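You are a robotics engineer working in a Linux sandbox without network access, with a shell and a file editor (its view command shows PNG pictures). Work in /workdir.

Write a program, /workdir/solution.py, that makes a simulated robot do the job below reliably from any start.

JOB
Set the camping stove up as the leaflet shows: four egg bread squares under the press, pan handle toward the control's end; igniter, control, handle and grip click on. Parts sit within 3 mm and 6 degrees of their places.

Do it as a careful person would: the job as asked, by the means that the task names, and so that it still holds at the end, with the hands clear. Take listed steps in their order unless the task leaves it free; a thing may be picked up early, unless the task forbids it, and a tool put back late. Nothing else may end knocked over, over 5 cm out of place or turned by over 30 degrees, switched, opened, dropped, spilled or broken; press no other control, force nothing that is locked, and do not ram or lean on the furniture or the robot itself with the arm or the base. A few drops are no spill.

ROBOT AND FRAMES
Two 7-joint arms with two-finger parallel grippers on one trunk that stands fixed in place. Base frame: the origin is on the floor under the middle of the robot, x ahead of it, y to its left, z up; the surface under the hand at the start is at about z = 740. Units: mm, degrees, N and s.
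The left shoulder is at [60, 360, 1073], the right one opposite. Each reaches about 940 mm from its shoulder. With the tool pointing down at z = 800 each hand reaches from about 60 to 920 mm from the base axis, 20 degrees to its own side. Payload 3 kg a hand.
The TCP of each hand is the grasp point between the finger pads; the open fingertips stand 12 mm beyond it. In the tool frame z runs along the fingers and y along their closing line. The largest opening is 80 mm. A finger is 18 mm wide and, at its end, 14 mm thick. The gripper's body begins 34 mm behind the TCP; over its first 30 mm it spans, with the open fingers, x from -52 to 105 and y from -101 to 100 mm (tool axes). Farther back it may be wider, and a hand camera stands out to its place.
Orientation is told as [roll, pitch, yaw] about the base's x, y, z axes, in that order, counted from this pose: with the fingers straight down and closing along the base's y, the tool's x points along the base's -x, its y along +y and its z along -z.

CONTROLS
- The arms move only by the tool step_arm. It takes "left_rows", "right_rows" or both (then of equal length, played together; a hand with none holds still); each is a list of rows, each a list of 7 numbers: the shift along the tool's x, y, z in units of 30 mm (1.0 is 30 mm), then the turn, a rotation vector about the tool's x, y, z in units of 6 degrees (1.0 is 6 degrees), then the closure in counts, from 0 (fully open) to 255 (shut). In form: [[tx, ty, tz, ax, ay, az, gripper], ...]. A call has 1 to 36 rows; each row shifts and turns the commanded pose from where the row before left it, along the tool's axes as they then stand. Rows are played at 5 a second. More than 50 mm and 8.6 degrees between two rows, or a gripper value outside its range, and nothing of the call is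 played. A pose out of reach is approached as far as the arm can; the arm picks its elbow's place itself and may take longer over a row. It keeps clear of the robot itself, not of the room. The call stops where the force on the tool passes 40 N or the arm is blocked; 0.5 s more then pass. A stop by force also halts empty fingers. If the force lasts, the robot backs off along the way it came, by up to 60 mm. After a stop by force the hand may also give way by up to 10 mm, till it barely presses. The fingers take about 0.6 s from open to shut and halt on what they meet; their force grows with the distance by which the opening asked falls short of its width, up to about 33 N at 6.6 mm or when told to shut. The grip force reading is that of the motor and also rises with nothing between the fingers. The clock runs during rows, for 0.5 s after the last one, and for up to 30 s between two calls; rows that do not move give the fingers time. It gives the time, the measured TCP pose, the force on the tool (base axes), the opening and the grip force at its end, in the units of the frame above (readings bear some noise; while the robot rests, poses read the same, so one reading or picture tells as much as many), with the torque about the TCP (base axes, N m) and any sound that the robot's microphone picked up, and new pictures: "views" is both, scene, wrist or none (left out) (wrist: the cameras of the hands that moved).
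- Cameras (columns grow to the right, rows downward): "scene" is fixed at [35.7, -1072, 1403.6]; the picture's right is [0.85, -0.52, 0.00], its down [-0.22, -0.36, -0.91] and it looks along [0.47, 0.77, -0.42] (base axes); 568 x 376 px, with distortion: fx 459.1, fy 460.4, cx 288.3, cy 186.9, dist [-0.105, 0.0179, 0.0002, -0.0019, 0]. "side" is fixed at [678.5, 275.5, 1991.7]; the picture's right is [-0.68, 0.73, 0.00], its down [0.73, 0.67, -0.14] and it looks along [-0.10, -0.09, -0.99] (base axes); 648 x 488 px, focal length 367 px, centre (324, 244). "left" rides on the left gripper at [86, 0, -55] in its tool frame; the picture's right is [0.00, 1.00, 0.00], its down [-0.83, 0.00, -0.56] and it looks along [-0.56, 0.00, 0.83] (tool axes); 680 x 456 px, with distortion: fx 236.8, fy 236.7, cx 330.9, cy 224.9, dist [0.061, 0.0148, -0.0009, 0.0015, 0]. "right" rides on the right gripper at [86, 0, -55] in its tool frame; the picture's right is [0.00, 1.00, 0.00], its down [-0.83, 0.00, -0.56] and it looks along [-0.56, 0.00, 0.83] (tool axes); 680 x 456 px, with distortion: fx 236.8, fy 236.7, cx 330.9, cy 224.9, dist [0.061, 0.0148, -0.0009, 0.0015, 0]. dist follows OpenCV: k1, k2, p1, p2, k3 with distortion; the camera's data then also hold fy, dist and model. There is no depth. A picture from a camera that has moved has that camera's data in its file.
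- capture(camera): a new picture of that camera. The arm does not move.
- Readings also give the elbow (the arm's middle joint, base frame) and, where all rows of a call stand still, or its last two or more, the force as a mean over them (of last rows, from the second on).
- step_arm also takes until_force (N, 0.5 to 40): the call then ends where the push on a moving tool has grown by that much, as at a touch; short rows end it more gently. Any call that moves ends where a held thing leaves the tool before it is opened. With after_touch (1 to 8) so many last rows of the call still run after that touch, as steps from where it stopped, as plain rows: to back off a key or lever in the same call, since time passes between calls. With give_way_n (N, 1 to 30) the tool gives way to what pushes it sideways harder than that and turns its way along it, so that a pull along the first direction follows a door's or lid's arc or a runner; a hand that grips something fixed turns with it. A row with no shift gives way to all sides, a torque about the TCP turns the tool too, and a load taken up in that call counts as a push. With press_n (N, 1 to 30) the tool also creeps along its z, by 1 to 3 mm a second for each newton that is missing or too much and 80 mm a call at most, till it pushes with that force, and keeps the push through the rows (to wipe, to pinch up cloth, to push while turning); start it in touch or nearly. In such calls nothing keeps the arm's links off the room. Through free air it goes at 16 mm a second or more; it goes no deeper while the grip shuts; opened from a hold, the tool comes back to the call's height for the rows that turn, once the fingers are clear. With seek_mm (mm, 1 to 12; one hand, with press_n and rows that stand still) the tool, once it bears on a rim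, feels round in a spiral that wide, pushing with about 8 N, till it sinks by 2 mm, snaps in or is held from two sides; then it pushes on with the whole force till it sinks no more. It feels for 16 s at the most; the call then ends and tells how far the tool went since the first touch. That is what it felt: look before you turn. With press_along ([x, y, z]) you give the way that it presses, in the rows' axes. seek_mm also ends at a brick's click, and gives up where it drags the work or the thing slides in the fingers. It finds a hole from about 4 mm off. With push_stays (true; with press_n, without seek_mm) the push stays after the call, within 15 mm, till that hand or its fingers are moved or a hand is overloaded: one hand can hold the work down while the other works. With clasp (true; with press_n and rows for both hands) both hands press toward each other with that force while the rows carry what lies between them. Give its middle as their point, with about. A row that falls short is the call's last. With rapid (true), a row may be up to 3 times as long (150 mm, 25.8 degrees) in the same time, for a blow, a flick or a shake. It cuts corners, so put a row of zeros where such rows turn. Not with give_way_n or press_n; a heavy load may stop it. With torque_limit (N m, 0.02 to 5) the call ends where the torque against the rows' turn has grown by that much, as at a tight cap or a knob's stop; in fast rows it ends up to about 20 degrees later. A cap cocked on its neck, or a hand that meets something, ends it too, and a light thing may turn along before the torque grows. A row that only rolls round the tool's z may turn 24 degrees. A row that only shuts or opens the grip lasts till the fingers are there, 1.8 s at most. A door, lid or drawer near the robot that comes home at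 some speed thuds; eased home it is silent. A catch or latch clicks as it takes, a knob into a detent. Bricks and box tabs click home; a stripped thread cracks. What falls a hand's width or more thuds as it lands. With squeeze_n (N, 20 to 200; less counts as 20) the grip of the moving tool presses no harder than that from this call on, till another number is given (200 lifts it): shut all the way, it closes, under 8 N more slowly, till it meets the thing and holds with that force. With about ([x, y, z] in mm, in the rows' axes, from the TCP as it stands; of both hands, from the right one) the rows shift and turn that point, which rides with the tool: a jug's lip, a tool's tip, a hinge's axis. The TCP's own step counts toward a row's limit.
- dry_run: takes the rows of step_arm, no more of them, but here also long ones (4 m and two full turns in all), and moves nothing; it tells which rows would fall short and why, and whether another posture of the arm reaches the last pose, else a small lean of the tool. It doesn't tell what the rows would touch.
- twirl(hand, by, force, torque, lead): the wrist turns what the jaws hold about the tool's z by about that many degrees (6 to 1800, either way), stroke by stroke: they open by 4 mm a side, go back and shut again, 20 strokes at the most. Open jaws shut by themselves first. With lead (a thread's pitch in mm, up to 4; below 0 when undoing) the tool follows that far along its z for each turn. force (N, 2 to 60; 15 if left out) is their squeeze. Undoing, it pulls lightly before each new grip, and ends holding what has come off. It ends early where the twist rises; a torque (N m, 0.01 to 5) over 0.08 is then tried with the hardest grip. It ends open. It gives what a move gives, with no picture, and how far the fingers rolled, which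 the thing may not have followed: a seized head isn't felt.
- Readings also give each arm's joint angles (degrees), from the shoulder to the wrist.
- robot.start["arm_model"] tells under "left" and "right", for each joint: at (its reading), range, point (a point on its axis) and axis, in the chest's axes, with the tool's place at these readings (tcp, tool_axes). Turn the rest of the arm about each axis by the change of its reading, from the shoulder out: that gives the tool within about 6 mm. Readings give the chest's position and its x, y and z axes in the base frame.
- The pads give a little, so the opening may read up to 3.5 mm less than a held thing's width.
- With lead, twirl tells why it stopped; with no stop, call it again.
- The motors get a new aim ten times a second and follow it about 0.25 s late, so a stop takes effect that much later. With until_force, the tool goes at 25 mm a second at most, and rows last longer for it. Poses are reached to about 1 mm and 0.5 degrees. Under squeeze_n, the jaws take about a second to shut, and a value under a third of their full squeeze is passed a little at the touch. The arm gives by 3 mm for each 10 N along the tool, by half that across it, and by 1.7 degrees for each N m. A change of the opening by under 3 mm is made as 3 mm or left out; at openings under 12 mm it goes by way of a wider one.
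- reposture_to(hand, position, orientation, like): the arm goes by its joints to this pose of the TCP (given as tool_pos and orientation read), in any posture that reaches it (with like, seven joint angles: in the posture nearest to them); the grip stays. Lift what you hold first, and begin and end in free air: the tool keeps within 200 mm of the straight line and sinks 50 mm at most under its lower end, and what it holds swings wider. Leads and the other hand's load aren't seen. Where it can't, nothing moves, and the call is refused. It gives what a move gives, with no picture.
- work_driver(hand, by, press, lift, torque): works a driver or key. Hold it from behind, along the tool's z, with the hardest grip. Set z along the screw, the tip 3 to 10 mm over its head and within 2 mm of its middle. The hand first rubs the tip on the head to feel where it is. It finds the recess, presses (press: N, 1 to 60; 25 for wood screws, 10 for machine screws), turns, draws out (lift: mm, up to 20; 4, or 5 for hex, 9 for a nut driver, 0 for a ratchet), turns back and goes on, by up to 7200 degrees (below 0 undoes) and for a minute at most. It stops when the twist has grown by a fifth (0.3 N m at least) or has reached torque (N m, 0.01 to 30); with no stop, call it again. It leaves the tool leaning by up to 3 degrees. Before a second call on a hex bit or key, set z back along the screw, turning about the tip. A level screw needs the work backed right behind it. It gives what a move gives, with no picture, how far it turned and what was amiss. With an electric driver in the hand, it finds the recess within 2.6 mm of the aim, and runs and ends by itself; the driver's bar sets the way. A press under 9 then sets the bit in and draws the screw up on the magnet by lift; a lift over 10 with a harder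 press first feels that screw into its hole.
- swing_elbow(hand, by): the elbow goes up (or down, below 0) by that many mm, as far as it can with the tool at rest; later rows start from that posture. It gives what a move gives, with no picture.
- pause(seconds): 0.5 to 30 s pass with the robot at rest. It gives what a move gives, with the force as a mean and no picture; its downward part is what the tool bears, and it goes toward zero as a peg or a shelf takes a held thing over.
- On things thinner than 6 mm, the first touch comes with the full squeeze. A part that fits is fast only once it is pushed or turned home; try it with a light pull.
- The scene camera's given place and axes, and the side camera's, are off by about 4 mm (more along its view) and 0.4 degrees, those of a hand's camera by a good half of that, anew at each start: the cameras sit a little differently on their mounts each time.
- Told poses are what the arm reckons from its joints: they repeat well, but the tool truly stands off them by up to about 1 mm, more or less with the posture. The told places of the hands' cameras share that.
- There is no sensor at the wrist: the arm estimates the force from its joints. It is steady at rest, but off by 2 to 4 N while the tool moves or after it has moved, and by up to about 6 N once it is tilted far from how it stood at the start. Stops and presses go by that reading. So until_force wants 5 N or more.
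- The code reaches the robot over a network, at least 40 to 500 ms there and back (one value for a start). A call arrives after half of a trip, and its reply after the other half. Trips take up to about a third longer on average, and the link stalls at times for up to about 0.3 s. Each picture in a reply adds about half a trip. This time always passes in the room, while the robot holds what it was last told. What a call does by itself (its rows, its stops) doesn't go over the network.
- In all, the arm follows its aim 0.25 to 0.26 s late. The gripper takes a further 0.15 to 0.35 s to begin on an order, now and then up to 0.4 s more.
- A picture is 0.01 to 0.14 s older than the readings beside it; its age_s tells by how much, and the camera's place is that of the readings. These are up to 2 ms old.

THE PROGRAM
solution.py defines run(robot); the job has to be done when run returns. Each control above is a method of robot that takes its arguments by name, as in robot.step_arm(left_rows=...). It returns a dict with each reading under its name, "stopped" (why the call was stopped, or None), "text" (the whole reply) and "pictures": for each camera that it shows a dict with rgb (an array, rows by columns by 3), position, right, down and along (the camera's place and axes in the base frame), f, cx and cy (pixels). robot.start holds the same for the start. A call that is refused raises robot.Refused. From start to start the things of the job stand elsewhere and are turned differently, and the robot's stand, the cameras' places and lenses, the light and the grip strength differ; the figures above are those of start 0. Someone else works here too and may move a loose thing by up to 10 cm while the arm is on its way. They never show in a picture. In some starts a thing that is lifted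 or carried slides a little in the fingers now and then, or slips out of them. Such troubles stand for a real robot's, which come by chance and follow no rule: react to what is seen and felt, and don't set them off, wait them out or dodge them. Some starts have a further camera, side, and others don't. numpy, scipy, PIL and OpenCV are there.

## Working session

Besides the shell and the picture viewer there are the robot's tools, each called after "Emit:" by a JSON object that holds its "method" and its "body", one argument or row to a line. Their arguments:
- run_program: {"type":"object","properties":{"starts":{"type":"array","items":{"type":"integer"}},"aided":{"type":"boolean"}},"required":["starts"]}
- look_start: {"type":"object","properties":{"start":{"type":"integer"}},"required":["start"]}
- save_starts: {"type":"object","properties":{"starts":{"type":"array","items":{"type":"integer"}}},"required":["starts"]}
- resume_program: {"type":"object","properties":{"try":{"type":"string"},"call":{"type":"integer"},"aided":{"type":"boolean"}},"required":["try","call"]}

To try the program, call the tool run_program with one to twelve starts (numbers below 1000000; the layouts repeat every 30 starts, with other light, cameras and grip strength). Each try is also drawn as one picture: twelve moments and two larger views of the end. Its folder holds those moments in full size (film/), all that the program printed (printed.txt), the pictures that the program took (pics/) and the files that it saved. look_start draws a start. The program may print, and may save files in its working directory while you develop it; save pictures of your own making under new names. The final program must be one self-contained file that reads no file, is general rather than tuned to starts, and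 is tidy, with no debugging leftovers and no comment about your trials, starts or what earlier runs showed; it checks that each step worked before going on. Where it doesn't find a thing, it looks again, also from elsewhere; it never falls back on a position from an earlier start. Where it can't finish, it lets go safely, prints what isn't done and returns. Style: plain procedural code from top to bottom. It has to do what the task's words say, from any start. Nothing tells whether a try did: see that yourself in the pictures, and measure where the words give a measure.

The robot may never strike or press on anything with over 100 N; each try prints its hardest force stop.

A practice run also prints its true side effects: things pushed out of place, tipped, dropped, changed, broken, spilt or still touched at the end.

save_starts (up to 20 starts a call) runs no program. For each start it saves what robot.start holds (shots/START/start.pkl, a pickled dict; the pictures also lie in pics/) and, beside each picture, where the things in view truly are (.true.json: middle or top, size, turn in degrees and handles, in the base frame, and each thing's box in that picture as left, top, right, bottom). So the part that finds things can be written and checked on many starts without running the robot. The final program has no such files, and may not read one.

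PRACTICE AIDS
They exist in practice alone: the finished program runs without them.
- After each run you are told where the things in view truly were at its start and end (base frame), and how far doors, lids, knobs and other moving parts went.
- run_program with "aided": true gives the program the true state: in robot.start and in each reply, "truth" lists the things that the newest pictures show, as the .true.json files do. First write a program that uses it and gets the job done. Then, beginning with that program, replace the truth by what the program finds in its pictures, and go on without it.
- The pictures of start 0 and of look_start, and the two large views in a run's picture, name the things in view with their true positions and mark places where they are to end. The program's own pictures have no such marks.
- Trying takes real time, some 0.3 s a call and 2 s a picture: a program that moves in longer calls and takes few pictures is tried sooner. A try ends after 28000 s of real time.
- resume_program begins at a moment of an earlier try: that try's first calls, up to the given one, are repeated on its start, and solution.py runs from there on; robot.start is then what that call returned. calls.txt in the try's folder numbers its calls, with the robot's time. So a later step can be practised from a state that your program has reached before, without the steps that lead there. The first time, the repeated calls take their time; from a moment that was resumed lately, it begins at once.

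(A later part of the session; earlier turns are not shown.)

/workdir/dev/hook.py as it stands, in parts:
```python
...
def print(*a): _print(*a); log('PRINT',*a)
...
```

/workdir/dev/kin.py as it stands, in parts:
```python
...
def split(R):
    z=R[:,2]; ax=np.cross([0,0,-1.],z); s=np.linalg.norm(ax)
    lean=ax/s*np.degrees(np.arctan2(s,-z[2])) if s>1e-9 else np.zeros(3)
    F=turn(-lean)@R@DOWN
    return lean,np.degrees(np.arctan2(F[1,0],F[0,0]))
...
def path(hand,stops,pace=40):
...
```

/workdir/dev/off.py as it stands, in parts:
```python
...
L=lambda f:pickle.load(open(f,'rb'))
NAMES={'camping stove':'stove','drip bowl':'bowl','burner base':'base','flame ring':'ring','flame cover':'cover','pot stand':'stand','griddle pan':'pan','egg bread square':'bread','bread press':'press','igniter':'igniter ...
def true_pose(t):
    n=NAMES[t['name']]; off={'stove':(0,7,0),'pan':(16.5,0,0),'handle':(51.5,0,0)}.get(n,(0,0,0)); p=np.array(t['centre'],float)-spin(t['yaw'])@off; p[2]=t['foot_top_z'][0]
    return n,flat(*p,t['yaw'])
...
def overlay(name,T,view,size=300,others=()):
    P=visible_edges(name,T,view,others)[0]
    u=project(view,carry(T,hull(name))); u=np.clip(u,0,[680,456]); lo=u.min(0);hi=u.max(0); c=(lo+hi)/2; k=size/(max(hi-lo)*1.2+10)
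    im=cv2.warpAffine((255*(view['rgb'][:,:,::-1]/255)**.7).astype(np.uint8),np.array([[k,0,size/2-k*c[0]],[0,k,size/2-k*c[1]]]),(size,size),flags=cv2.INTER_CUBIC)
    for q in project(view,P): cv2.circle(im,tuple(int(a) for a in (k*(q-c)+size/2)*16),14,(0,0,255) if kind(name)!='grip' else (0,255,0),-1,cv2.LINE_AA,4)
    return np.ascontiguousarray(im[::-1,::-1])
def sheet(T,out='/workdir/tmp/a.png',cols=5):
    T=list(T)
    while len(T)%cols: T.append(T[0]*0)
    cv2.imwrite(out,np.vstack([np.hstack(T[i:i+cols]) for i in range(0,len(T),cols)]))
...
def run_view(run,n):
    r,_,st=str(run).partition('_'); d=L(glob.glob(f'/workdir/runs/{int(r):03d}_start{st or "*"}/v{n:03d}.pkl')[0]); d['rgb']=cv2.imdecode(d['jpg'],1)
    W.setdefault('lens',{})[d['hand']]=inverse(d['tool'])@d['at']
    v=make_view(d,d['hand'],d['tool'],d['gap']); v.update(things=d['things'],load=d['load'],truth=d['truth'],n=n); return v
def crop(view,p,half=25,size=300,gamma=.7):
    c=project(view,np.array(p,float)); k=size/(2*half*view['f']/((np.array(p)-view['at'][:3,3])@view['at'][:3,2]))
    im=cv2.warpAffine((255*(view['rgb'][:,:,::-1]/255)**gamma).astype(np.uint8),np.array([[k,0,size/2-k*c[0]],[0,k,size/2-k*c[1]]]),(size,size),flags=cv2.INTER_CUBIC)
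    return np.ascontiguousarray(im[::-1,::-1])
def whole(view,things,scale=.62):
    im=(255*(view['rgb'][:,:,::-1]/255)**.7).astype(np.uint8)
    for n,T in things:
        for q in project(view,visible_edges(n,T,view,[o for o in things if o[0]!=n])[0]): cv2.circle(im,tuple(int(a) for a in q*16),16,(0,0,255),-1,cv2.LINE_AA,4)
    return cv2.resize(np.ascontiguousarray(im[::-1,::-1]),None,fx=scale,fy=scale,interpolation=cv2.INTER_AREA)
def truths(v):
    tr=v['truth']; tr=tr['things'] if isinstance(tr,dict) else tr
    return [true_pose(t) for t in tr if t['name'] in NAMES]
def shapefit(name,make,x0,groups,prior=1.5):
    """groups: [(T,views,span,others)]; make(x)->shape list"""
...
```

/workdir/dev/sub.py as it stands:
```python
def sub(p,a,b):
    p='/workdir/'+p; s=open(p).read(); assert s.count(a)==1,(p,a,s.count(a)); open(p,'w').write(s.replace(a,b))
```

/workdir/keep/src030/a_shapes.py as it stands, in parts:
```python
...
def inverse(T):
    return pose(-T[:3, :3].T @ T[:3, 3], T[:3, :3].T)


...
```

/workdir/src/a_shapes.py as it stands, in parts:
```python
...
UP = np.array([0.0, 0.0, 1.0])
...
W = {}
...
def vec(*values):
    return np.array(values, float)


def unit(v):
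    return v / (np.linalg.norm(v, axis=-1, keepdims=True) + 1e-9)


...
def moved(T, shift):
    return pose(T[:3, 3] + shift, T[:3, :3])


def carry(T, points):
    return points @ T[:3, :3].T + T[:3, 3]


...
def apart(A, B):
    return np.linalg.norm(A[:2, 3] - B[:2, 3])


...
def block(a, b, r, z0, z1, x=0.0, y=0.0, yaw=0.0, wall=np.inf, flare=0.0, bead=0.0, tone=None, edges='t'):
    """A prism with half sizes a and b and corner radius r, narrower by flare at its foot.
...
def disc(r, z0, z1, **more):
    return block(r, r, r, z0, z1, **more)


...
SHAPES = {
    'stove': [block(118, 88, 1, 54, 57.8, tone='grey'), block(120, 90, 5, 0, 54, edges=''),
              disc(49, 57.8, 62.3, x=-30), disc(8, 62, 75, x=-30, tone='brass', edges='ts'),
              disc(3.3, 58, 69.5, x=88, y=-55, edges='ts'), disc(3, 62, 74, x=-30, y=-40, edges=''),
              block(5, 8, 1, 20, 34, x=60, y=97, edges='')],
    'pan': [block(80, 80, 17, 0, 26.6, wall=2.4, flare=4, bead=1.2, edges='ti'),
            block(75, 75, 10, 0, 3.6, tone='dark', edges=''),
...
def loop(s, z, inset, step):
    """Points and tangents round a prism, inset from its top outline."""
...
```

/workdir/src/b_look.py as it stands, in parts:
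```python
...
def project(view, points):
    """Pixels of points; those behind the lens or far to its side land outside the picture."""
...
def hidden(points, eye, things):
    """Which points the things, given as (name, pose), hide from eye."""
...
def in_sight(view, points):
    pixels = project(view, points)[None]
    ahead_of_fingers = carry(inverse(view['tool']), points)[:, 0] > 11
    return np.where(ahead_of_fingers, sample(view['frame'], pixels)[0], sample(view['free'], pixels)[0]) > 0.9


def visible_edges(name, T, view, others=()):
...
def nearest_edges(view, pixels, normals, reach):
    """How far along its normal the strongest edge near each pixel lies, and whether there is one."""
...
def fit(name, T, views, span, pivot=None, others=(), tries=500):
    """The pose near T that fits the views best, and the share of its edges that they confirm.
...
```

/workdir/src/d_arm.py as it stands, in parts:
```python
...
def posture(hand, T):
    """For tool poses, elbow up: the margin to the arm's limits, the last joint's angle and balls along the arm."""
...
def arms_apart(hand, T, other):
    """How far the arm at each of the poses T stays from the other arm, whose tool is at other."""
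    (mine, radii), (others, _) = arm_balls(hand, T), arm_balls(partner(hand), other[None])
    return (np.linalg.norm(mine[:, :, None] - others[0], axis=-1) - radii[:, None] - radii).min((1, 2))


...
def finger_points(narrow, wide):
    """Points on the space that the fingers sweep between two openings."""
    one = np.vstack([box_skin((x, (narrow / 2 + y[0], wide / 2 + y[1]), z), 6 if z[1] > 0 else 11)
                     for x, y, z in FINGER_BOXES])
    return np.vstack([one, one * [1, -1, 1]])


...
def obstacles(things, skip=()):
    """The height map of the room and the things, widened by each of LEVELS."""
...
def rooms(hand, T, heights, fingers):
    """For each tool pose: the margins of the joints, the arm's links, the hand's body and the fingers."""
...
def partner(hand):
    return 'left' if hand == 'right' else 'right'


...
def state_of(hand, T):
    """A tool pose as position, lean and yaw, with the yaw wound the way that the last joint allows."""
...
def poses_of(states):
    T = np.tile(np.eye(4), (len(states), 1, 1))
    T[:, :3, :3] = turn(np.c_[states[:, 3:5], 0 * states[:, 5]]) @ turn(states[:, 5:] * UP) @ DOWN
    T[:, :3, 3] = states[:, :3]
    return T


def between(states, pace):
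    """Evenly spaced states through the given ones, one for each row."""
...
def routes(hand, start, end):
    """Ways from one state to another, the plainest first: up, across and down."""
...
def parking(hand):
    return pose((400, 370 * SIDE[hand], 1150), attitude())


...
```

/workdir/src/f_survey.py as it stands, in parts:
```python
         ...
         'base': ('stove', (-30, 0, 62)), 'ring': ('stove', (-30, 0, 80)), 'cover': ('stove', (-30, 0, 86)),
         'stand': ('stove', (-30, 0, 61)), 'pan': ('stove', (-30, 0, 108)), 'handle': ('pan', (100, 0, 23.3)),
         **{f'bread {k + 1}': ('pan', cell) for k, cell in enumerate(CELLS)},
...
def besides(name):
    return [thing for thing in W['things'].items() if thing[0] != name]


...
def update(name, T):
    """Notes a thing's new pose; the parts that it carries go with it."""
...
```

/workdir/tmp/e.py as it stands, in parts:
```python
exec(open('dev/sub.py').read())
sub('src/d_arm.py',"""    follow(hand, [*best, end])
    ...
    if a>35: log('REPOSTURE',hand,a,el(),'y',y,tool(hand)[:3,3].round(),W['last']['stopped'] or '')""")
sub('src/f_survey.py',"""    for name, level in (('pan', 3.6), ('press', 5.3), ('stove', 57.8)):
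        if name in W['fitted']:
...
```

```bash
cd /workdir && for r in 024_start6 025_start6 026_start3; do echo == $r; awk '/^def run/{c++} c>=2' runs/$r/solution.py | tail -n +1 | grep -v "^ *$" | tail -24 | cut -c1-220; grep -v "  [lr] [0-9]* \|fit \|PLAN\|SURVEY" runs/$r/log.txt | head -14 | cut -c1-250; done
```

```text
== 024_start6
def run(robot):
    begin(robot); survey()
    def st(hand,gap,rows=1,**o):
        W['closure'][hand]=int(round(255*(1-gap/80))); t=W['last']['t']
        command('step_arm',**{hand+'_rows':[[0.]*6+[W['closure'][hand]]]*rows},**o); r=W['last']
        return f"{gap}:{r[hand+'_finger_gap']}/{r[hand+'_grasp_force']}/{r['t']-t:.1f}"+(' STOP '+r['stopped'][:60] if r['stopped'] else '')+(' '+r['heard'] if r['heard'] else '')
    log('free',[st('left',g) for _ in range(20) for g in (63,43.3)][1::2])
    for k,seq in enumerate(((43.3,),(52,43.3),(52.5,49.3,46.2,43.1),(43.3,))):
        name=f'bread {k+1}'; step=plan(name,W['things'],seat(name))
        if step is None or step['gap']>50: continue
        hand=step['hand']
        get_ready(hand,63); src=approach(name,hand,step['source']@step['take'],step['source']); lower(hand,src@step['take'])
        log('BREAD',name,src[:2,3],seq)
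        for j in range(14):
            out=[st(hand,g,**(dict(squeeze_n=20) if k==3 else {})) for g in seq]
            if any('STOP' in o for o in out): out+=[st(hand,seq[-1]),st(hand,seq[-1],3)]; look(hand)
            log(out); st(hand,63)
        st(hand,63,squeeze_n=200); rise(hand); measure(name,src,[look(hand)])
  19.9 REPOSTURE left [-1.0, -39.9, -0.5, 143.6, -0.5, 76.4, -1.5] None
  29.5    pin FLIPPED [(0.39, 0.02), (0.58, 0.07), (0.18, 0.01), (0.0, 0.0)]
  88.3 free ['43.3:43.0/0.0/1.2', '43.3:43.0/0.1/1.2', '43.3:43.0/0.1/1.2', '43.3:43.0/0.1/1.0', '43.3:43.0/0.1/1.2', '43.3:43.0/0.1/1.1', '43.3:43.0/0.2/1.2', '43.3:43.0/0.1/1.2', '43.3:43.0/0.2/1.2', '43.3:43.0/0.1/1.0', '43.3:43.0/0.1/1.2', '43.3:
 103.6 BREAD bread 1 [735.1 292.1] (43.3,)
 105.0 ['43.3:43.8/2.1/1.4']
 107.5 ['43.3:43.0/4.8/1.3']
 109.7 ['43.3:43.8/2.3/1.0']
 112.1 ['43.3:43.8/1.9/1.2']
 116.7 ['43.3:42.0/2.0/1.3 STOP stopped in row 1 (left hand): the held thing left the tool; ', '43.3:42.3/1.9/0.8', '43.3:42.0/0.9/1.3']
 119.3 ['43.3:43.8/2.4/1.2']
 121.7 ['43.3:42.3/1.7/1.2']
 126.7 ['43.3:42.0/2.4/1.2 STOP stopped in row 1 (left hand): the held thing left the tool; ', '43.3:41.6/1.8/0.9', '43.3:42.0/2.4/1.2']
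 129.1 ['43.3:43.8/2.7/1.2']
 131.6 ['43.3:42.3/2.9/1.3']
== 025_start6
            r=robot.dry_run(**{hand+'_rows':[[0.]*6+[W['closure'][hand]]]})
            if hand+'_finger_gap' not in r: r=robot.capture(camera='scene')
            out.append(f"{r['t']-t:.2f}:{r[hand+'_finger_gap']}/{r[hand+'_grasp_force']}")
        return out
    for k,gap in enumerate((48.3,47.7,47.1,46.4)):
        name=f'bread {k+1}'; step=plan(name,W['things'],seat(name))
        if step is None or step['gap']>50: continue
        hand=step['hand']
        get_ready(hand,63); src=approach(name,hand,step['source']@step['take'],step['source']); lower(hand,src@step['take'])
        log('BREAD',name,src[:2,3],gap); out=[]
        for j in range(16):
            st(hand,52.5); out+=[st(hand,gap)]
        log(out); out=[]
        for j in range(8):
            st(hand,63); out+=[st(hand,gap)]
        log(out)
        out=[st(hand,gap,5,[0,0,-.45,0,0,0])]
        for j in range(2): out+=[st(hand,gap,3,[0,0,-.9,0,0,0]),st(hand,gap,3,[0,0,.9,0,0,0]),st(hand,gap,3,[0,.9,0,0,0,0]),st(hand,gap,3,[0,-.9,0,0,0,0])]
        look(hand); log(['lifted']+out,_true(name,tool(hand)@inverse(step['take'])))
        move(hand,src@step['take'],pace=8) if not W['last']['stopped'] else None
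        if k==3:
            for j in range(5):
                st(hand,52.5); log([st(hand,42.5,1,[0,0,.002*(-1)**j,0,0,0])]+poll(hand,12))
        st(hand,63); rise(hand); look(hand)
  20.1 REPOSTURE left [-1.7, -40.1, 0.0, 143.8, 0.1, 76.3, -1.8] None
  29.6    pin same [(0.18, -0.02), (0.23, -0.04), (0.6, 0.11), (0.0, 0.0)]
  55.8 BREAD bread 1 [735.1 292.3] 48.3
  94.9 ['48.6/2.3', '46.9/3.3', '48.3/2.3', '46.9/2.4', '46.9/2.7', '48.6/2.7', '46.9/2.9', '48.6/3.5', '48.6/2.6', '46.9/3.5', '49.0/3.3', '48.6/3.1', '46.9/3.0', '49.0/2.6', '48.6/3.0', '46.9/2.3']
 114.4 ['48.6/2.8', '46.9/2.5', '48.6/3.6', '46.9/3.3', '49.0/3.4', '48.6/3.1', '46.9/2.6', '49.0/2.9']
 125.9 ['lifted', '49.0/3.4', '49.0/3.4', '49.0/3.2', '49.0/2.4', '48.6/3.0', '49.0/3.6', '49.0/3.3', '49.0/3.0', '49.0/3.1'] | err [0.8 0.7] z 1.6 yaw 0.1 truetilt 0
 141.1 BREAD bread 2 [802.1 172.8] 47.7
 178.4 ['45.8/2.4', '48.3/1.2', '46.5/1.5', '47.6/1.1', '47.9/1.1', '46.2/1.1', '47.2/0.6', '47.9/1.1', '43.0/16.9', '47.6/1.7', '47.9/1.1', '47.9/1.1', '47.9/0.1', '45.8/1.0', '47.9/1.3', '48.6/0.1']
 202.1 ['47.9/1.3', '48.6/0.0', '47.9/1.1', '48.6/0.0', '47.9/0.5', '48.6/0.1', '47.9/0.3', '47.9/0.1']
 217.4 ['lifted', '47.9/0.0', '47.9/0.1', '47.9/0.1', '47.9/0.1', '47.9/0.1', '47.9/0.0', '47.9/0.1', '47.9/0.0', '47.9/0.0'] | err [-2.2  2.9] z 66.5 yaw 3.0 truetilt 0
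 233.2 REPOSTURE left [-1.7, -40.1, 0.0, 143.8, -0.1, 76.3, -1.8] None
== 026_start3
        return out
    for k,gap in enumerate((48.95,48.63,49.25,48.63)):
        name=f'bread {k+1}'; step=plan(name,W['things'],seat(name))
        if step is None or step['gap']>50: continue
        hand=step['hand']
        get_ready(hand,63)
        try: src=approach(name,hand,step['source']@step['take'],step['source'])
        except RuntimeError: continue
        lower(hand,src@step['take'])
        log('BREAD',name,src[:2,3],gap); out=[]
        for j in range(14):
            st(hand,52.5); out+=[st(hand,gap)]
        log(out); out=[]
        for j in range(0):
            st(hand,63); out+=[st(hand,gap)]
        log(out)
        out=[st(hand,gap,5,[0,0,-.45,0,0,0])]
        for j in range(2): out+=[st(hand,gap,3,[0,0,-.9,0,0,0]),st(hand,gap,3,[0,0,.9,0,0,0]),st(hand,gap,3,[0,.9,0,0,0,0]),st(hand,gap,3,[0,-.9,0,0,0,0])]
        look(hand); log(['lifted']+out,_true(name,tool(hand)@inverse(step['take'])))
        move(hand,src@step['take'],pace=8) if not W['last']['stopped'] else None
        if 0:
            for j in range(5):
                st(hand,52.5); log([st(hand,42.5,1,[0,0,.002*(-1)**j,0,0,0])]+poll(hand,12))
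        st(hand,63); rise(hand); look(hand)
  31.8    pin same [(0.37, 0.01), (0.25, 0.04), (0.06, 0.04), (0.0, 0.0)]
  62.1 BREAD bread 1 [801.5  19. ] 48.95
 103.9 ['49.1/0.9', '49.4/0.1', '49.4/0.0', '49.4/0.1', '49.4/0.0', '49.4/0.0', '49.4/0.1', '49.4/0.0', '49.4/0.1', '49.4/0.0', '49.4/0.1', '49.4/0.0', '49.4/0.1', '49.4/0.0']
 103.9 []
 117.3 ['lifted', '49.4/0.0', '49.4/0.0', '49.4/0.0', '49.4/0.0', '49.4/0.1', '49.4/0.0', '49.4/0.1', '49.4/0.0', '49.4/0.1'] | err [-14.8  19.6] z 67.1 yaw -0.0 truetilt 0
 137.9 BREAD bread 2 [795.  93.] 48.63
 178.4 ['48.6/1.2', '48.9/0.7', '46.8/1.8', '49.1/2.0', '48.6/0.9', '46.8/2.0', '49.1/1.5', '48.9/2.0', '47.1/2.4', '48.9/2.0', '47.1/2.6', '46.8/1.9', '49.1/0.7', '48.6/1.7']
 178.4 []
 191.4 ['lifted', '49.1/3.3', '49.1/2.4', '49.1/2.8', '49.1/3.1', '49.1/2.5', '49.1/3.3', '49.1/2.7', '49.1/2.6', '49.1/2.7'] | err [-0.3 -0.5] z -0.8 yaw 0.5 truetilt 0
 206.1 BREAD bread 3 [801.7 174.7] 49.25
 248.2 ['49.1/0.1', '49.1/0.0', '49.4/0.4', '49.4/0.3', '49.4/0.8', '49.4/0.0', '49.4/0.0', '49.4/0.1', '49.4/0.2', '49.4/0.1', '49.4/0.1', '49.4/0.1', '49.4/0.0', '49.4/0.0']
 248.2 []
 261.4 ['lifted', '49.4/0.1', '49.4/0.1', '49.4/0.0', '49.4/0.0', '49.4/0.0', '49.4/0.1', '49.4/0.1', '49.4/0.1', '49.4/0.0'] | err [ 5.4 -0.2] z 67.5 yaw 0.4 truetilt 0
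 278.7 REPOSTURE left [-1.9, -40.0, 0.1, 143.8, 0.1, 76.3, -1.8] None
```

```bash
cd /workdir && cat > tmp/b7.py <<'E'
exec(open('/workdir/dev/off.py').read())
import os
for d in sorted(glob.glob('/workdir/runs/03*_start*')+glob.glob('/workdir/runs/027_start6')):
    r=os.path.basename(d); run=f"{int(r[:3])}_{r.split('start')[1]}"
    for f in sorted(glob.glob(d+'/v*.pkl')):
        p=L(f); th=p['things']
        if 'pan' not in th or th['pan'][2,3]<800 or not p.get('truth'): continue
        if np.linalg.norm(p['at'][:2,3]-th['pan'][:2,3])>6 or 'press' in th and th['press'][2,3]>800: continue
        v=run_view(run,int(f[-7:-4])); tr=dict(truths(v)); W['things']=th; out=[]
        R=tr['stove'][:3,:3]
        for span in ((2.5,2.5,0,0,0,1),(2.5,2.5,6,0,0,1)):
            S,s=fit('stove',th['stove'],[v],span,others=besides('stove')); P,s2=fit('pan',th['pan'],[v],span,others=besides('pan'))
            a=(carry(S,vec(-30,0,0))-carry(tr['stove'],vec(-30,0,0)))@R; b=(P-tr['pan'])[:3,3]@R
            out.append(f"stove {a.round(1)} pan {b.round(1)} rel {(b-a)[:2].round(1)}")
        print(run,v['n'],v['hand'][0],' | '.join(out))
v=run_view('31_2',56); S=[whole(v,[(k,T) for k,T in v['things'].items() if k in('stove','pan')],.9)]
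v=run_view('31_3',66); S.append(cv2.resize(overlay('press',v['things']['press'],v,410),(612,410))); sheet(S,cols=2)
E
python3 tmp/b7.py
```

```text
27_6 42 l stove [-0.4  0.3  0. ] pan [-0.5 -1.1  0. ] rel [-0.1 -1.3] | stove [ 0.2  0.  -1.4] pan [ 0.1 -0.7 -4.5] rel [-0.1 -0.8]
27_6 46 r stove [-1.   0.1  0. ] pan [-0.3 -0.8  0. ] rel [ 0.7 -0.9] | stove [-0.5  0.2 -1.2] pan [-0.2 -0.8 -2.9] rel [ 0.3 -0.9]
27_6 47 l stove [-0.5  0.3  0. ] pan [-0.9 -1.  -0. ] rel [-0.4 -1.2] | stove [-0.5  0.3 -0. ] pan [ 0.2 -0.7 -4.5] rel [ 0.6 -1. ]
30_0 60 l stove [-0.6  0.8  0. ] pan [-0.2 -0.2  0. ] rel [ 0.3 -1. ] | stove [ 0.   1.1 -1.4] pan [ 0.1  0.7 -4.1] rel [ 0.1 -0.5]
30_0 64 l stove [-0.7  0.9  0. ] pan [0.1 0.3 0. ] rel [ 0.8 -0.6] | stove [-0.2  1.3 -1.1] pan [ 0.4  1.1 -4.4] rel [ 0.6 -0.2]
30_1 40 l stove [-1.1 -1.   0. ] pan [-0.4  0.2  0. ] rel [0.7 1.2] | stove [-0.2 -0.5 -2.1] pan [ 0.3 -0.2 -5. ] rel [0.5 0.3]
30_1 41 r stove [-1.1 -1.1  0. ] pan [-0.7 -0.2  0. ] rel [0.4 0.9] | stove [-0.8 -1.  -0.6] pan [ 0.7 -1.5 -3.7] rel [ 1.5 -0.5]
30_1 45 r stove [-1.2 -1.   0. ] pan [-0.8 -0.4  0. ] rel [0.4 0.5] | stove [-1.  -0.9 -0.5] pan [-0.2 -0.7 -5.4] rel [0.8 0.2]
31_10 37 l stove [-0.3  0.   0. ] pan [-0.5 -0.6  0. ] rel [-0.2 -0.6] | stove [ 0.4 -0.1 -1.6] pan [-0.1 -0.8 -5.7] rel [-0.4 -0.7]
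31_10 41 r stove [-0.4 -0.2  0. ] pan [-1.6 -0.4  0. ] rel [-1.1 -0.2] | stove [-0.1 -0.1 -0.7] pan [-0.4 -0.3 -3.9] rel [-0.3 -0.2]
31_2 51 l stove [-2.1  0.6  0. ] pan [-0.3 -0.7  0. ] rel [ 1.7 -1.3] | stove [-1.2  0.  -2.3] pan [ 0.4 -1.1 -5.2] rel [ 1.6 -1.1]
31_2 55 r stove [-1.5  0.4  0. ] pan [-0.1  0.2  0. ] rel [ 1.4 -0.2] | stove [-1.4  0.2 -0.2] pan [ 0.3  0.4 -5.1] rel [1.7 0.2]
31_2 56 l stove [-2.   0.3  0. ] pan [-0.1  0.2 -0. ] rel [ 1.9 -0.2] | stove [-1.3  0.4 -1.6] pan [ 0.3  0.1 -6.1] rel [ 1.6 -0.4]
31_3 43 l stove [0.6 0.8 0. ] pan [1.  0.1 0. ] rel [ 0.4 -0.8] | stove [ 1.   0.6 -1.1] pan [ 1.6  0.3 -4.8] rel [ 0.6 -0.3]
31_3 47 r stove [-0.3  0.7  0. ] pan [-0.6 -0.5  0. ] rel [-0.3 -1.2] | stove [ 0.5  0.8 -1.7] pan [ 0.3 -0.5 -4.4] rel [-0.1 -1.3]
31_3 48 l stove [0.5 0.9 0. ] pan [ 1.  -0.2 -0. ] rel [ 0.5 -1.1] | stove [0.3 0.9 0.5] pan [ 1.4 -0.2 -5.7] rel [ 1.1 -1.2]
31_3 69 l stove [0.6 1.  0. ] pan [ 1.  -2.6 -0. ] rel [ 0.4 -3.6] | stove [ 0.7  0.9 -0.3] pan [ 1.5 -1.  -4.8] rel [ 0.8 -1.9]
```

View /workdir/tmp/a.png

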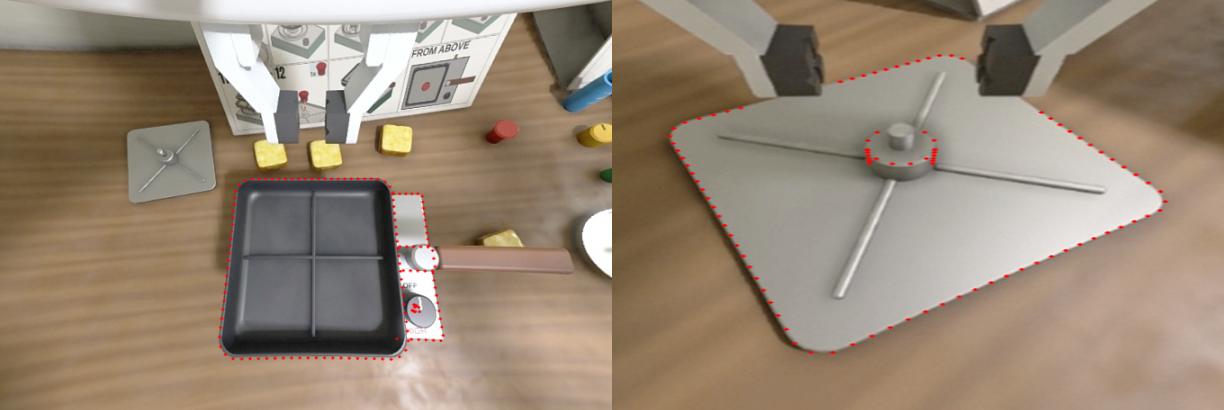

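```bash
cd /workdir && cat > tmp/b8.py <<'E'
exec(open('/workdir/dev/off.py').read())
import os
def views_of(name,maxd,step=1,cond=lambda T,p:True):
    G=[]
    for d in sorted(glob.glob('/workdir/runs/03[01]_start*')+glob.glob('/workdir/runs/027_start6')):
        r=os.path.basename(d); run=f"{int(r[:3])}_{r.split('start')[1]}"
        for f in sorted(glob.glob(d+'/v*.pkl'))[::step]:
            p=L(f)
            if not p.get('truth') or (p['load'] and p['load']['name']==name): continue
            tr=p['truth']; tr=tr['things'] if isinstance(tr,dict) else tr
            for t in tr:
                if NAMES.get(t['name'])==name and t['tilt']<1:
                    T=true_pose(t)[1]; dist=np.linalg.norm(T[:3,3]-p['at'][:3,3]); ang=unit(T[:3,3]-p['at'][:3,3])@p['at'][:3,2]
                    if dist<maxd and ang>0.75 and cond(T,p): G.append((run,int(f[-7:-4]),T))
    return G
def groups_of(name,G,span=(.7,.7,.7,0,0,.4)):
    out=[]
    for run,n,T in G:
        v=run_view(run,n); th=dict(v['things']); th.pop(name,None)
        if v['load']: th[v['load']['name']]=v['tool']@v['load']['held']
        out.append((T,[v],span,[(k,A) for k,A in th.items() if apart(A,T)<160]))
    return out
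if __name__=='__main__':
    G=views_of('pan',300); print(len(G)); G=G[::4]
    rest=SHAPES['pan'][1:]
    x,d=shapefit('pan',lambda x:[block(x[0],x[0],x[0]-x[1],0,x[2],wall=x[3],flare=4,bead=1.2,edges='ti')]+rest,[80,63,26.6,2.4],groups_of('pan',G)); print(d.mean(0),d.std(0))
    S=[]
    for run,n,c in (('31_2',56,(80,80)),('31_2',56,(-80,0)),('31_2',49,(0,-80)),('31_2',49,(0,80)),('31_2',58,(80,80)),('31_2',58,(-80,-80)),('31_2',60,(-80,80)),('31_2',60,(80,-80))):
        v=run_view(run,n); T=dict(truths(v))['pan']; T,_=fit('pan',T,[v],(2,2,0,0,0,1)); p=carry(T,vec(c[0]*.93,c[1]*.93,22)); im=crop(v,p,22,300,.5)
        cc=project(v,p); k=300/(2*22*v['f']/((p-v['at'][:3,3])@v['at'][:3,2]))
        for q in project(v,visible_edges('pan',T,v)[0]): cv2.circle(im,tuple(int(a) for a in (299-(k*(q-cc)+150))*16),20,(0,0,255),-1,cv2.LINE_AA,4)
        S.append(im)
    sheet(S,cols=4)
E
python3 tmp/b8.py
```

```text
139
pan [79.55 63.42 27.37  2.3 ] +- [0.07 0.15 0.12 0.05] inl 0.63
[-0.2   0.2  -0.08 -0.   -0.    0.1 ] [0.47 0.46 0.5  0.   0.   0.23]
```

View /workdir/tmp/a.png

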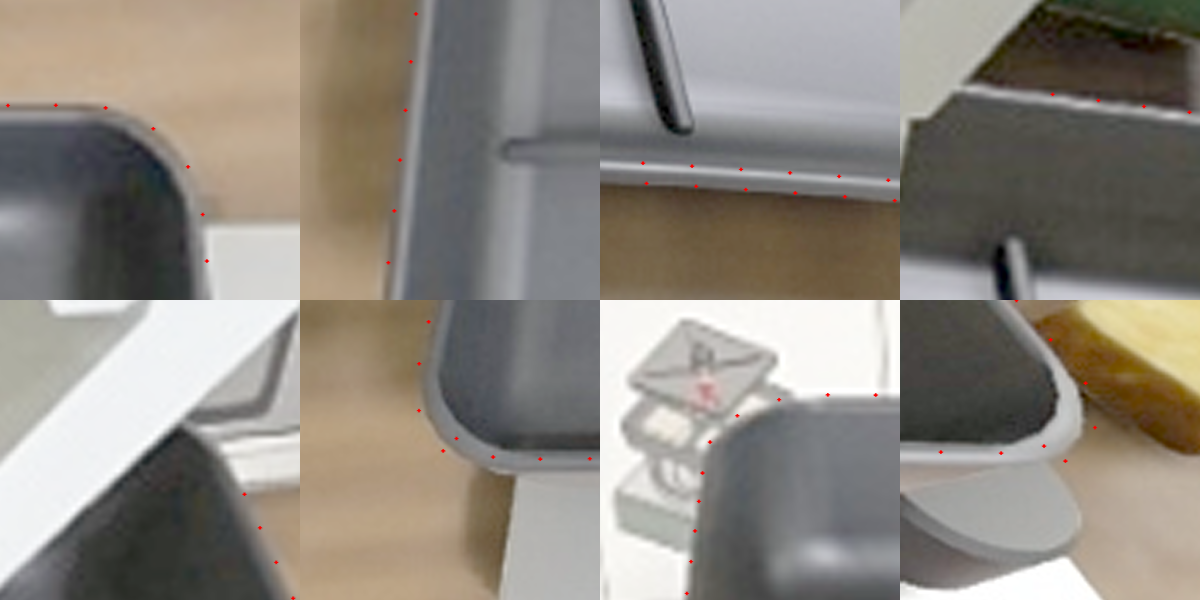

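```bash
cd /workdir && cat > tmp/b9.py <<'E'
exec(open('/workdir/tmp/b8.py').read().split("if __name__")[0])
G=views_of('pan',300)
s=SHAPES['pan'][0]
rows=[]
for run,n,T in G[::2]:
    v=run_view(run,n); eye=v['at'][:3,3]
    th=dict(v['things']); th.pop('pan',None)
    P,Tn=loop(s,25.4,1.2,3); N=np.cross(Tn,UP); e=carry(inverse(T),eye); across=unit(np.cross(Tn,e-P)); ok=(across[:,2]>-0.1)
    Pw=carry(T,P+1.2*across); ok&=in_sight(v,Pw)&~hidden(Pw,eye,[('pan',T)]+[(k,A) for k,A in th.items() if apart(A,T)<120])
    if ok.sum()<5: continue
    u=project(v,Pw[ok]); u2=project(v,carry(T,(P+2.2*across)[ok])); k=np.linalg.norm(u2-u,axis=1); nn=(u2-u)/k[:,None]
    m,fo=nearest_edges(v,u,nn,4)
    for i,j in enumerate(np.flatnonzero(ok)):
        if fo[i]: rows.append((P[j,0],P[j,1],across[j,2],m[i]/k[i],T[2,3]>800,np.linalg.norm(e-P[j])))
R=np.array(rows); along=np.minimum(abs(R[:,0]),abs(R[:,1]))
print('cols: elevation of silhouette normal (z comp)')
for on in (0,1):
  for lo,hi in ((0,20),(20,45),(45,62),(62,70),(70,80)):
    print(on,lo,hi,[f"{np.median(x):5.2f}({len(x):4d})" if len(x)>8 else '      -    ' for a,b in ((-.1,.2),(.2,.4),(.4,.55),(.55,.7),(.7,1)) for x in [R[(R[:,4]==on)&(along>=lo)&(along<hi)&(R[:,2]>=a)&(R[:,2]<b),3]]])
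E
python3 tmp/b9.py
```

```text
cols: elevation of silhouette normal (z comp)
0 0 20 ['-0.56( 118)', '      -    ', '      -    ', '      -    ', '-0.25( 101)']
0 20 45 ['-0.52( 122)', '      -    ', '      -    ', '      -    ', '-0.52( 112)']
0 45 62 ['-0.52(  88)', '      -    ', '      -    ', '      -    ', '-0.14(  82)']
0 62 70 ['-0.31(  25)', '      -    ', '      -    ', '      -    ', '-0.28(  40)']
0 70 80 ['      -    ', '      -    ', '      -    ', '      -    ', '-0.72(  28)']
1 0 20 [' 0.21( 124)', '-0.85( 966)', '-0.58( 139)', ' 0.05( 328)', ' 0.24( 850)']
1 20 45 [' 0.18( 142)', '-0.85(1168)', ' 0.01( 176)', ' 0.09( 312)', ' 0.23( 782)']
1 45 62 [' 0.23(  99)', '-0.62( 796)', '-0.00( 121)', ' 0.07( 182)', ' 0.25( 467)']
1 62 70 ['-0.16(  64)', '-0.50( 233)', '-0.54( 157)', '-0.20(  73)', '-0.04( 198)']
1 70 80 [' 0.31(  86)', ' 0.27(  69)', '-1.16( 198)', '-0.25(  55)', '-0.23( 169)']
```

```bash
cd /workdir && cat > tmp/b10.py <<'E'
exec(open('/workdir/tmp/b8.py').read().split("if __name__")[0])
def stats(name,groups,dz=0,centre=vec(0,0,0)):
    E=[]
    for T,vs,_,others in groups:
        R,s=fit(name,moved(T,dz*UP*(T[2,3]>800)),vs,(2.5,2.5,0,0,0,1.5),others=others,tries=150)
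        E.append([*((carry(R,centre)-carry(T,centre))@T[:3,:3])[:2],*((carry(R,centre)-carry(T,centre))@vs[0]['tool'][:3,:2]),s])
    E=np.array(E); print('  mean',E.mean(0),'sd',E.std(0),'rms',np.sqrt((E[:,:2]**2).sum(1).mean()).round(2),'max',np.hypot(*E[:,:2].T).max().round(1))
G=groups_of('pan',views_of('pan',270,cond=lambda T,p:T[2,3]>800)[::3]); print(len(G)); rest=SHAPES['pan'][1:]
for a,r,z,w,dz in ((80,17,26.6,2.4,0),(79.3,16,27,2.3,.3),(79.55,16.2,27.0,2.3,.4),(79,16,27.2,2.3,.4)):
    SHAPES['pan']=[block(a,a,r,0,z,wall=w,flare=4,bead=1.2,edges='ti')]+rest; print(a,r,z,w,dz); stats('pan',G,dz)
G=groups_of('stove',views_of('stove',300)[::3],(.7,.7,.5,0,0,.4)); print(len(G)); S=SHAPES['stove']; stats('stove',G,0,vec(-30,0,0))
def mk(x): return [block(x[0],x[1],1,54,x[2],tone='grey'),S[1],disc(x[3],57.8,x[4],x=x[5]),disc(x[6],62,x[7],x=-30,tone='brass',edges='ts'),disc(3.3,58,69.5,x=x[8],y=x[9],edges='ts')]+S[5:]
x,d=shapefit('stove',mk,[118,88,57.8,49,62.3,-30,8,75,88,-55],G); print(d.mean(0)); stats('stove',G,0,vec(-30,0,0))
E
python3 tmp/b10.py
```

```text
43
80 17 26.6 2.4 0
  mean [-0.45 -0.29  0.12  0.04  0.64] sd [0.63 0.74 0.94 0.57 0.06] rms 1.11 max 2.6
79.3 16 27 2.3 0.3
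  mean [-0.37 -0.39  0.37  0.29  0.66] sd [0.64 0.83 0.9  0.6  0.06] rms 1.18 max 2.7
79.55 16.2 27.0 2.3 0.4
  mean [-0.28 -0.34  0.36  0.03  0.64] sd [0.73 0.75 0.9  0.59 0.07] rms 1.13 max 2.6
79 16 27.2 2.3 0.4
  mean [-0.33 -0.43  0.38  0.33  0.67] sd [0.65 0.75 0.82 0.57 0.05] rms 1.13 max 2.2
71
  mean [-0.08  0.16 -0.06 -0.04  0.59] sd [0.53 0.53 0.55 0.5  0.22] rms 0.77 max 2.5
stove [117.86  87.58  57.51  49.15  61.93 -29.96   7.89  74.31  88.03 -55.09] +- [0.08 0.06 0.1  0.04 0.12 0.05 0.05 0.15 0.16 0.15] inl 0.71
[-0.01 -0.03 -0.01  0.    0.    0.08]
  mean [-0.06  0.13  0.01 -0.06  0.59] sd [0.45 0.5  0.45 0.48 0.23] rms 0.68 max 1.9
```

```bash
cd /workdir && python3 - <<'E'
exec(open('dev/sub.py').read())
sub('src/a_shapes.py',"""[block(118, 88, 1, 54, 57.8, tone='grey'), block(120, 90, 5, 0, 54, edges=''),
              disc(49, 57.8, 62.3, x=-30), disc(8, 62, 75, x=-30, tone='brass', edges='ts'),""","""[block(117.9, 87.6, 1, 54, 57.5, tone='grey'), block(120, 90, 5, 0, 54, edges=''),
              disc(49.1, 57.5, 62, x=-30), disc(7.9, 62, 74.3, x=-30, tone='brass', edges='ts'),""")
E
cat > tmp/b11.py <<'E'
exec(open('/workdir/tmp/b10.py').read().split("G=groups_of")[0])
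G=groups_of('pan',views_of('pan',270,cond=lambda T,p:T[2,3]>800)[1::2]); print(len(G)); rest=SHAPES['pan'][1:]
for a,r,z,w,dz,e,bead,ribs in ((80,17,26.6,2.4,0,'ti',1.2,0),(79.3,16,27,2.3,.3,'t',1.2,0),(79.3,16,27,2.3,.3,'ti',1.2,0),(79.3,16,27,3,.3,'ti',1.2,0),(79.3,16,27,2.3,.3,'ti',.6,0),(79,16,26.8,2.3,.3,'ti',1.2,0)):
    SHAPES['pan']=[block(a,a,r,0,z,wall=w,flare=4,bead=bead,edges=e)]+rest; print(a,r,z,w,dz,e,bead); stats('pan',G,dz)
SHAPES['pan']=[block(79.3,79.3,16,0,27,wall=2.3,flare=4,bead=1.2,edges='ti')]+rest
E=[]
for T,vs,_,others in G:
    R,s=fit('pan',moved(T,.3*UP),vs,(2.5,2.5,0,0,0,1.5),others=others,tries=150); E.append(((R-T)[:3,3]@vs[0]['tool'][:3,0],T,vs[0],R,others))
E.sort(key=lambda e:-abs(e[0])); print([(round(e[0],1),e[2]['n']) for e in E[:12]])
sheet([whole(v,[('pan',R)],.6) for _,T,v,R,o in E[:6]],cols=3)
E
python3 tmp/b11.py
```

```text
64
80 17 26.6 2.4 0 ti 1.2
  mean [-0.31 -0.24  0.05  0.05  0.64] sd [0.79 0.63 0.89 0.6  0.06] rms 1.08 max 2.6
79.3 16 27 2.3 0.3 t 1.2
  mean [-0.36 -0.27  0.19  0.18  0.65] sd [0.67 0.68 0.82 0.58 0.06] rms 1.06 max 2.3
79.3 16 27 2.3 0.3 ti 1.2
  mean [-0.33 -0.36  0.27  0.19  0.66] sd [0.62 0.66 0.77 0.57 0.05] rms 1.03 max 2.3
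79.3 16 27 3 0.3 ti 1.2
  mean [-0.14 -0.36  0.49  0.13  0.66] sd [0.66 0.77 0.76 0.57 0.05] rms 1.08 max 2.3
79.3 16 27 2.3 0.3 ti 0.6
  mean [-0.08 -0.38  0.39  0.08  0.65] sd [0.69 0.64 0.73 0.58 0.06] rms 1.02 max 2.4
79 16 26.8 2.3 0.3 ti 1.2
  mean [-0.25 -0.39  0.18  0.25  0.67] sd [0.65 0.77 0.79 0.68 0.04] rms 1.11 max 2.2
[(np.float64(2.2), 45), (np.float64(2.2), 69), (np.float64(2.0), 67), (np.float64(2.0), 79), (np.float64(1.4), 54), (np.float64(1.3), 53), (np.float64(1.3), 49), (np.float64(1.3), 58), (np.float64(-1.2), 46), (np.float64(-1.2), 80), (np.float64(1.1), 75), (np.float64(-1.0), 79)]
```

View /workdir/tmp/a.png

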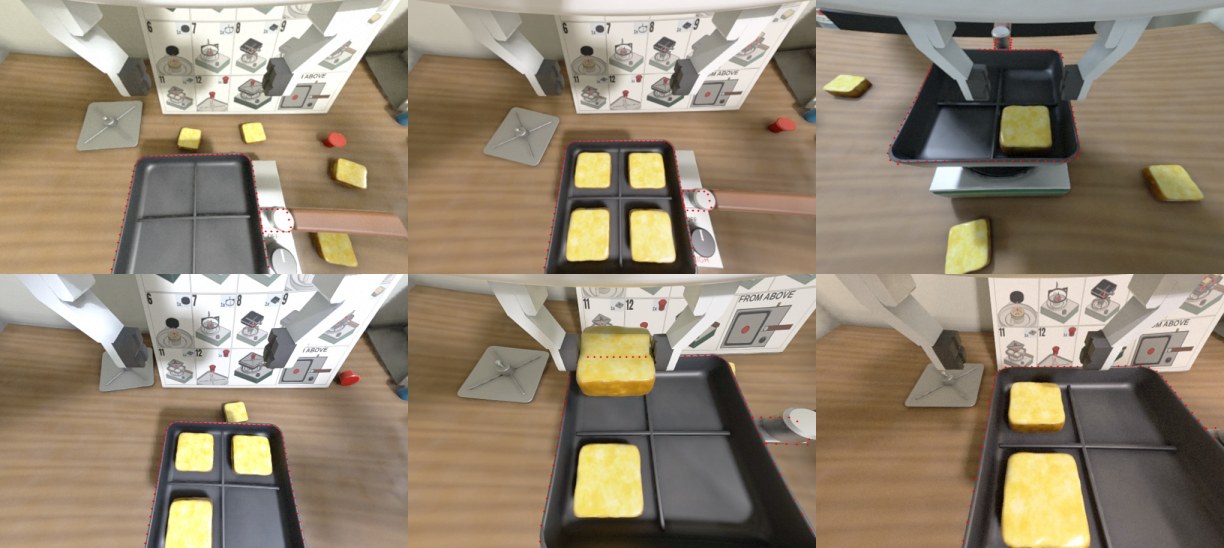

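```bash
cd /workdir && python3 - <<'E'
exec(open('dev/sub.py').read())
sub('src/a_shapes.py',"block(80, 80, 17, 0, 26.6, wall=2.4, flare=4, bead=1.2, edges='ti')","block(79.3, 79.3, 16, 0, 27, wall=2.3, flare=4, bead=0.9, edges='ti')")
sub('src/f_survey.py',"(-30, 0, 108))","(-30, 0, 108.3))")
E
cat > tmp/b12.py <<'E'
exec(open('/workdir/dev/off.py').read())
W.update(L(sorted(glob.glob('/workdir/runs/031_start2/w*.pkl'))[-1])); v=run_view('31_2',80); W['things']=v['things']; hand=v['hand']
start,end=state_of(hand,v['tool']),state_of(hand,parking(hand)); print(hand,start,end,posture(hand,v['tool'][None])[:2])
heights,fingers=obstacles(W['things']),finger_points(80,80)
for way in list(routes(hand,start,end))[::3]:
    T=poses_of(between(way,15)); r=rooms(hand,T,heights,fingers); gaps=arms_apart(hand,poses_of(between([start,*way,end],15)),parking(partner(hand)))
    print(way[1].round(),r.min(0),r.argmin(0),len(T),gaps.min(),gaps[0])
E
python3 tmp/b12.py
```

```text
right [ 614.9    34.3  1018.     19.82   -2.67  -96.85] [ 400. -370. 1150.    0.   -0.   -0.] (array([-2.91]), array([115.91]))
[ 400. -370. 1018.    0.   -0.   -0.] [ -2.91 230.45  -1.    -1.  ] [0 0 0 0] 32 218.4005330693036 218.4005330693036
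[ 534. -154. 1018.    0.    0.  -48.] [ -2.91 230.45  -1.    -1.  ] [0 0 0 0] 32 218.4005330693036 218.4005330693036
[ 560. -140. 1018.    0.    0.  -97.] [ -7.62 230.45  -1.    -1.  ] [13  0  0  0] 46 218.4005330693036 218.4005330693036
[ 507. -168. 1048.    0.    0.  -97.] [ -7.11 259.99  -1.    -1.  ] [15  0  0  0] 46 218.4005330693036 218.4005330693036
[ 560. -140. 1048.    0.    0.  -48.] [ -4.43 259.99  -1.    -1.  ] [0 0 0 0] 33 218.4005330693036 218.4005330693036
[ 507. -168. 1088.    0.    0.  -48.] [ -6.31 299.46  -1.    -1.  ] [0 0 0 0] 33 218.4005330693036 218.4005330693036
[ 534. -154. 1088.    0.    0.  -97.] [ -7.55 299.46  -1.    -1.  ] [11  0  0  0] 45 218.4005330693036 218.4005330693036
[ 400. -370. 1138.    0.   -0.   -0.] [ -8.45 348.9   -1.    -1.  ] [0 0 0 0] 32 218.4005330693036 218.4005330693036
[ 534. -154. 1138.    0.    0.  -48.] [ -8.45 348.9   -1.    -1.  ] [0 0 0 0] 32 218.4005330693036 218.4005330693036
[ 560. -140. 1138.    0.    0.  -97.] [ -8.64 348.9   -1.    -1.  ] [4 0 0 0] 46 218.4005330693036 218.4005330693036
[ 507. -168. 1198.    0.    0.  -97.] [-10.84 408.32  -1.    -1.  ] [0 0 0 0] 46 218.4005330693036 218.4005330693036
[ 560. -140. 1198.    0.    0.  -48.] [-10.84 408.32  -1.    -1.  ] [0 0 0 0] 33 218.4005330693036 218.4005330693036
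[ 507. -168. 1088.    0.    0.  -48.] [ -6.31 299.46  -1.    -1.  ] [0 0 0 0] 33 218.4005330693036 218.4005330693036
[ 534. -154. 1088.    0.    0.  -97.] [ -7.55 299.46  -1.    -1.  ] [11  0  0  0] 45 218.4005330693036 218.4005330693036
[ 400. -370. 1018.    0.   -0.   -0.] [ -2.91 230.45  -1.    -1.  ] [0 0 0 0] 32 218.4005330693036 218.4005330693036
[ 534. -154. 1018.    0.    0.  -48.] [ -2.91 230.45  -1.    -1.  ] [0 0 0 0] 32 218.4005330693036 218.4005330693036
[ 560. -140. 1018.    0.    0.  -97.] [ -7.62 230.45  -1.    -1.  ] [13  0  0  0] 46 218.4005330693036 218.4005330693036
```

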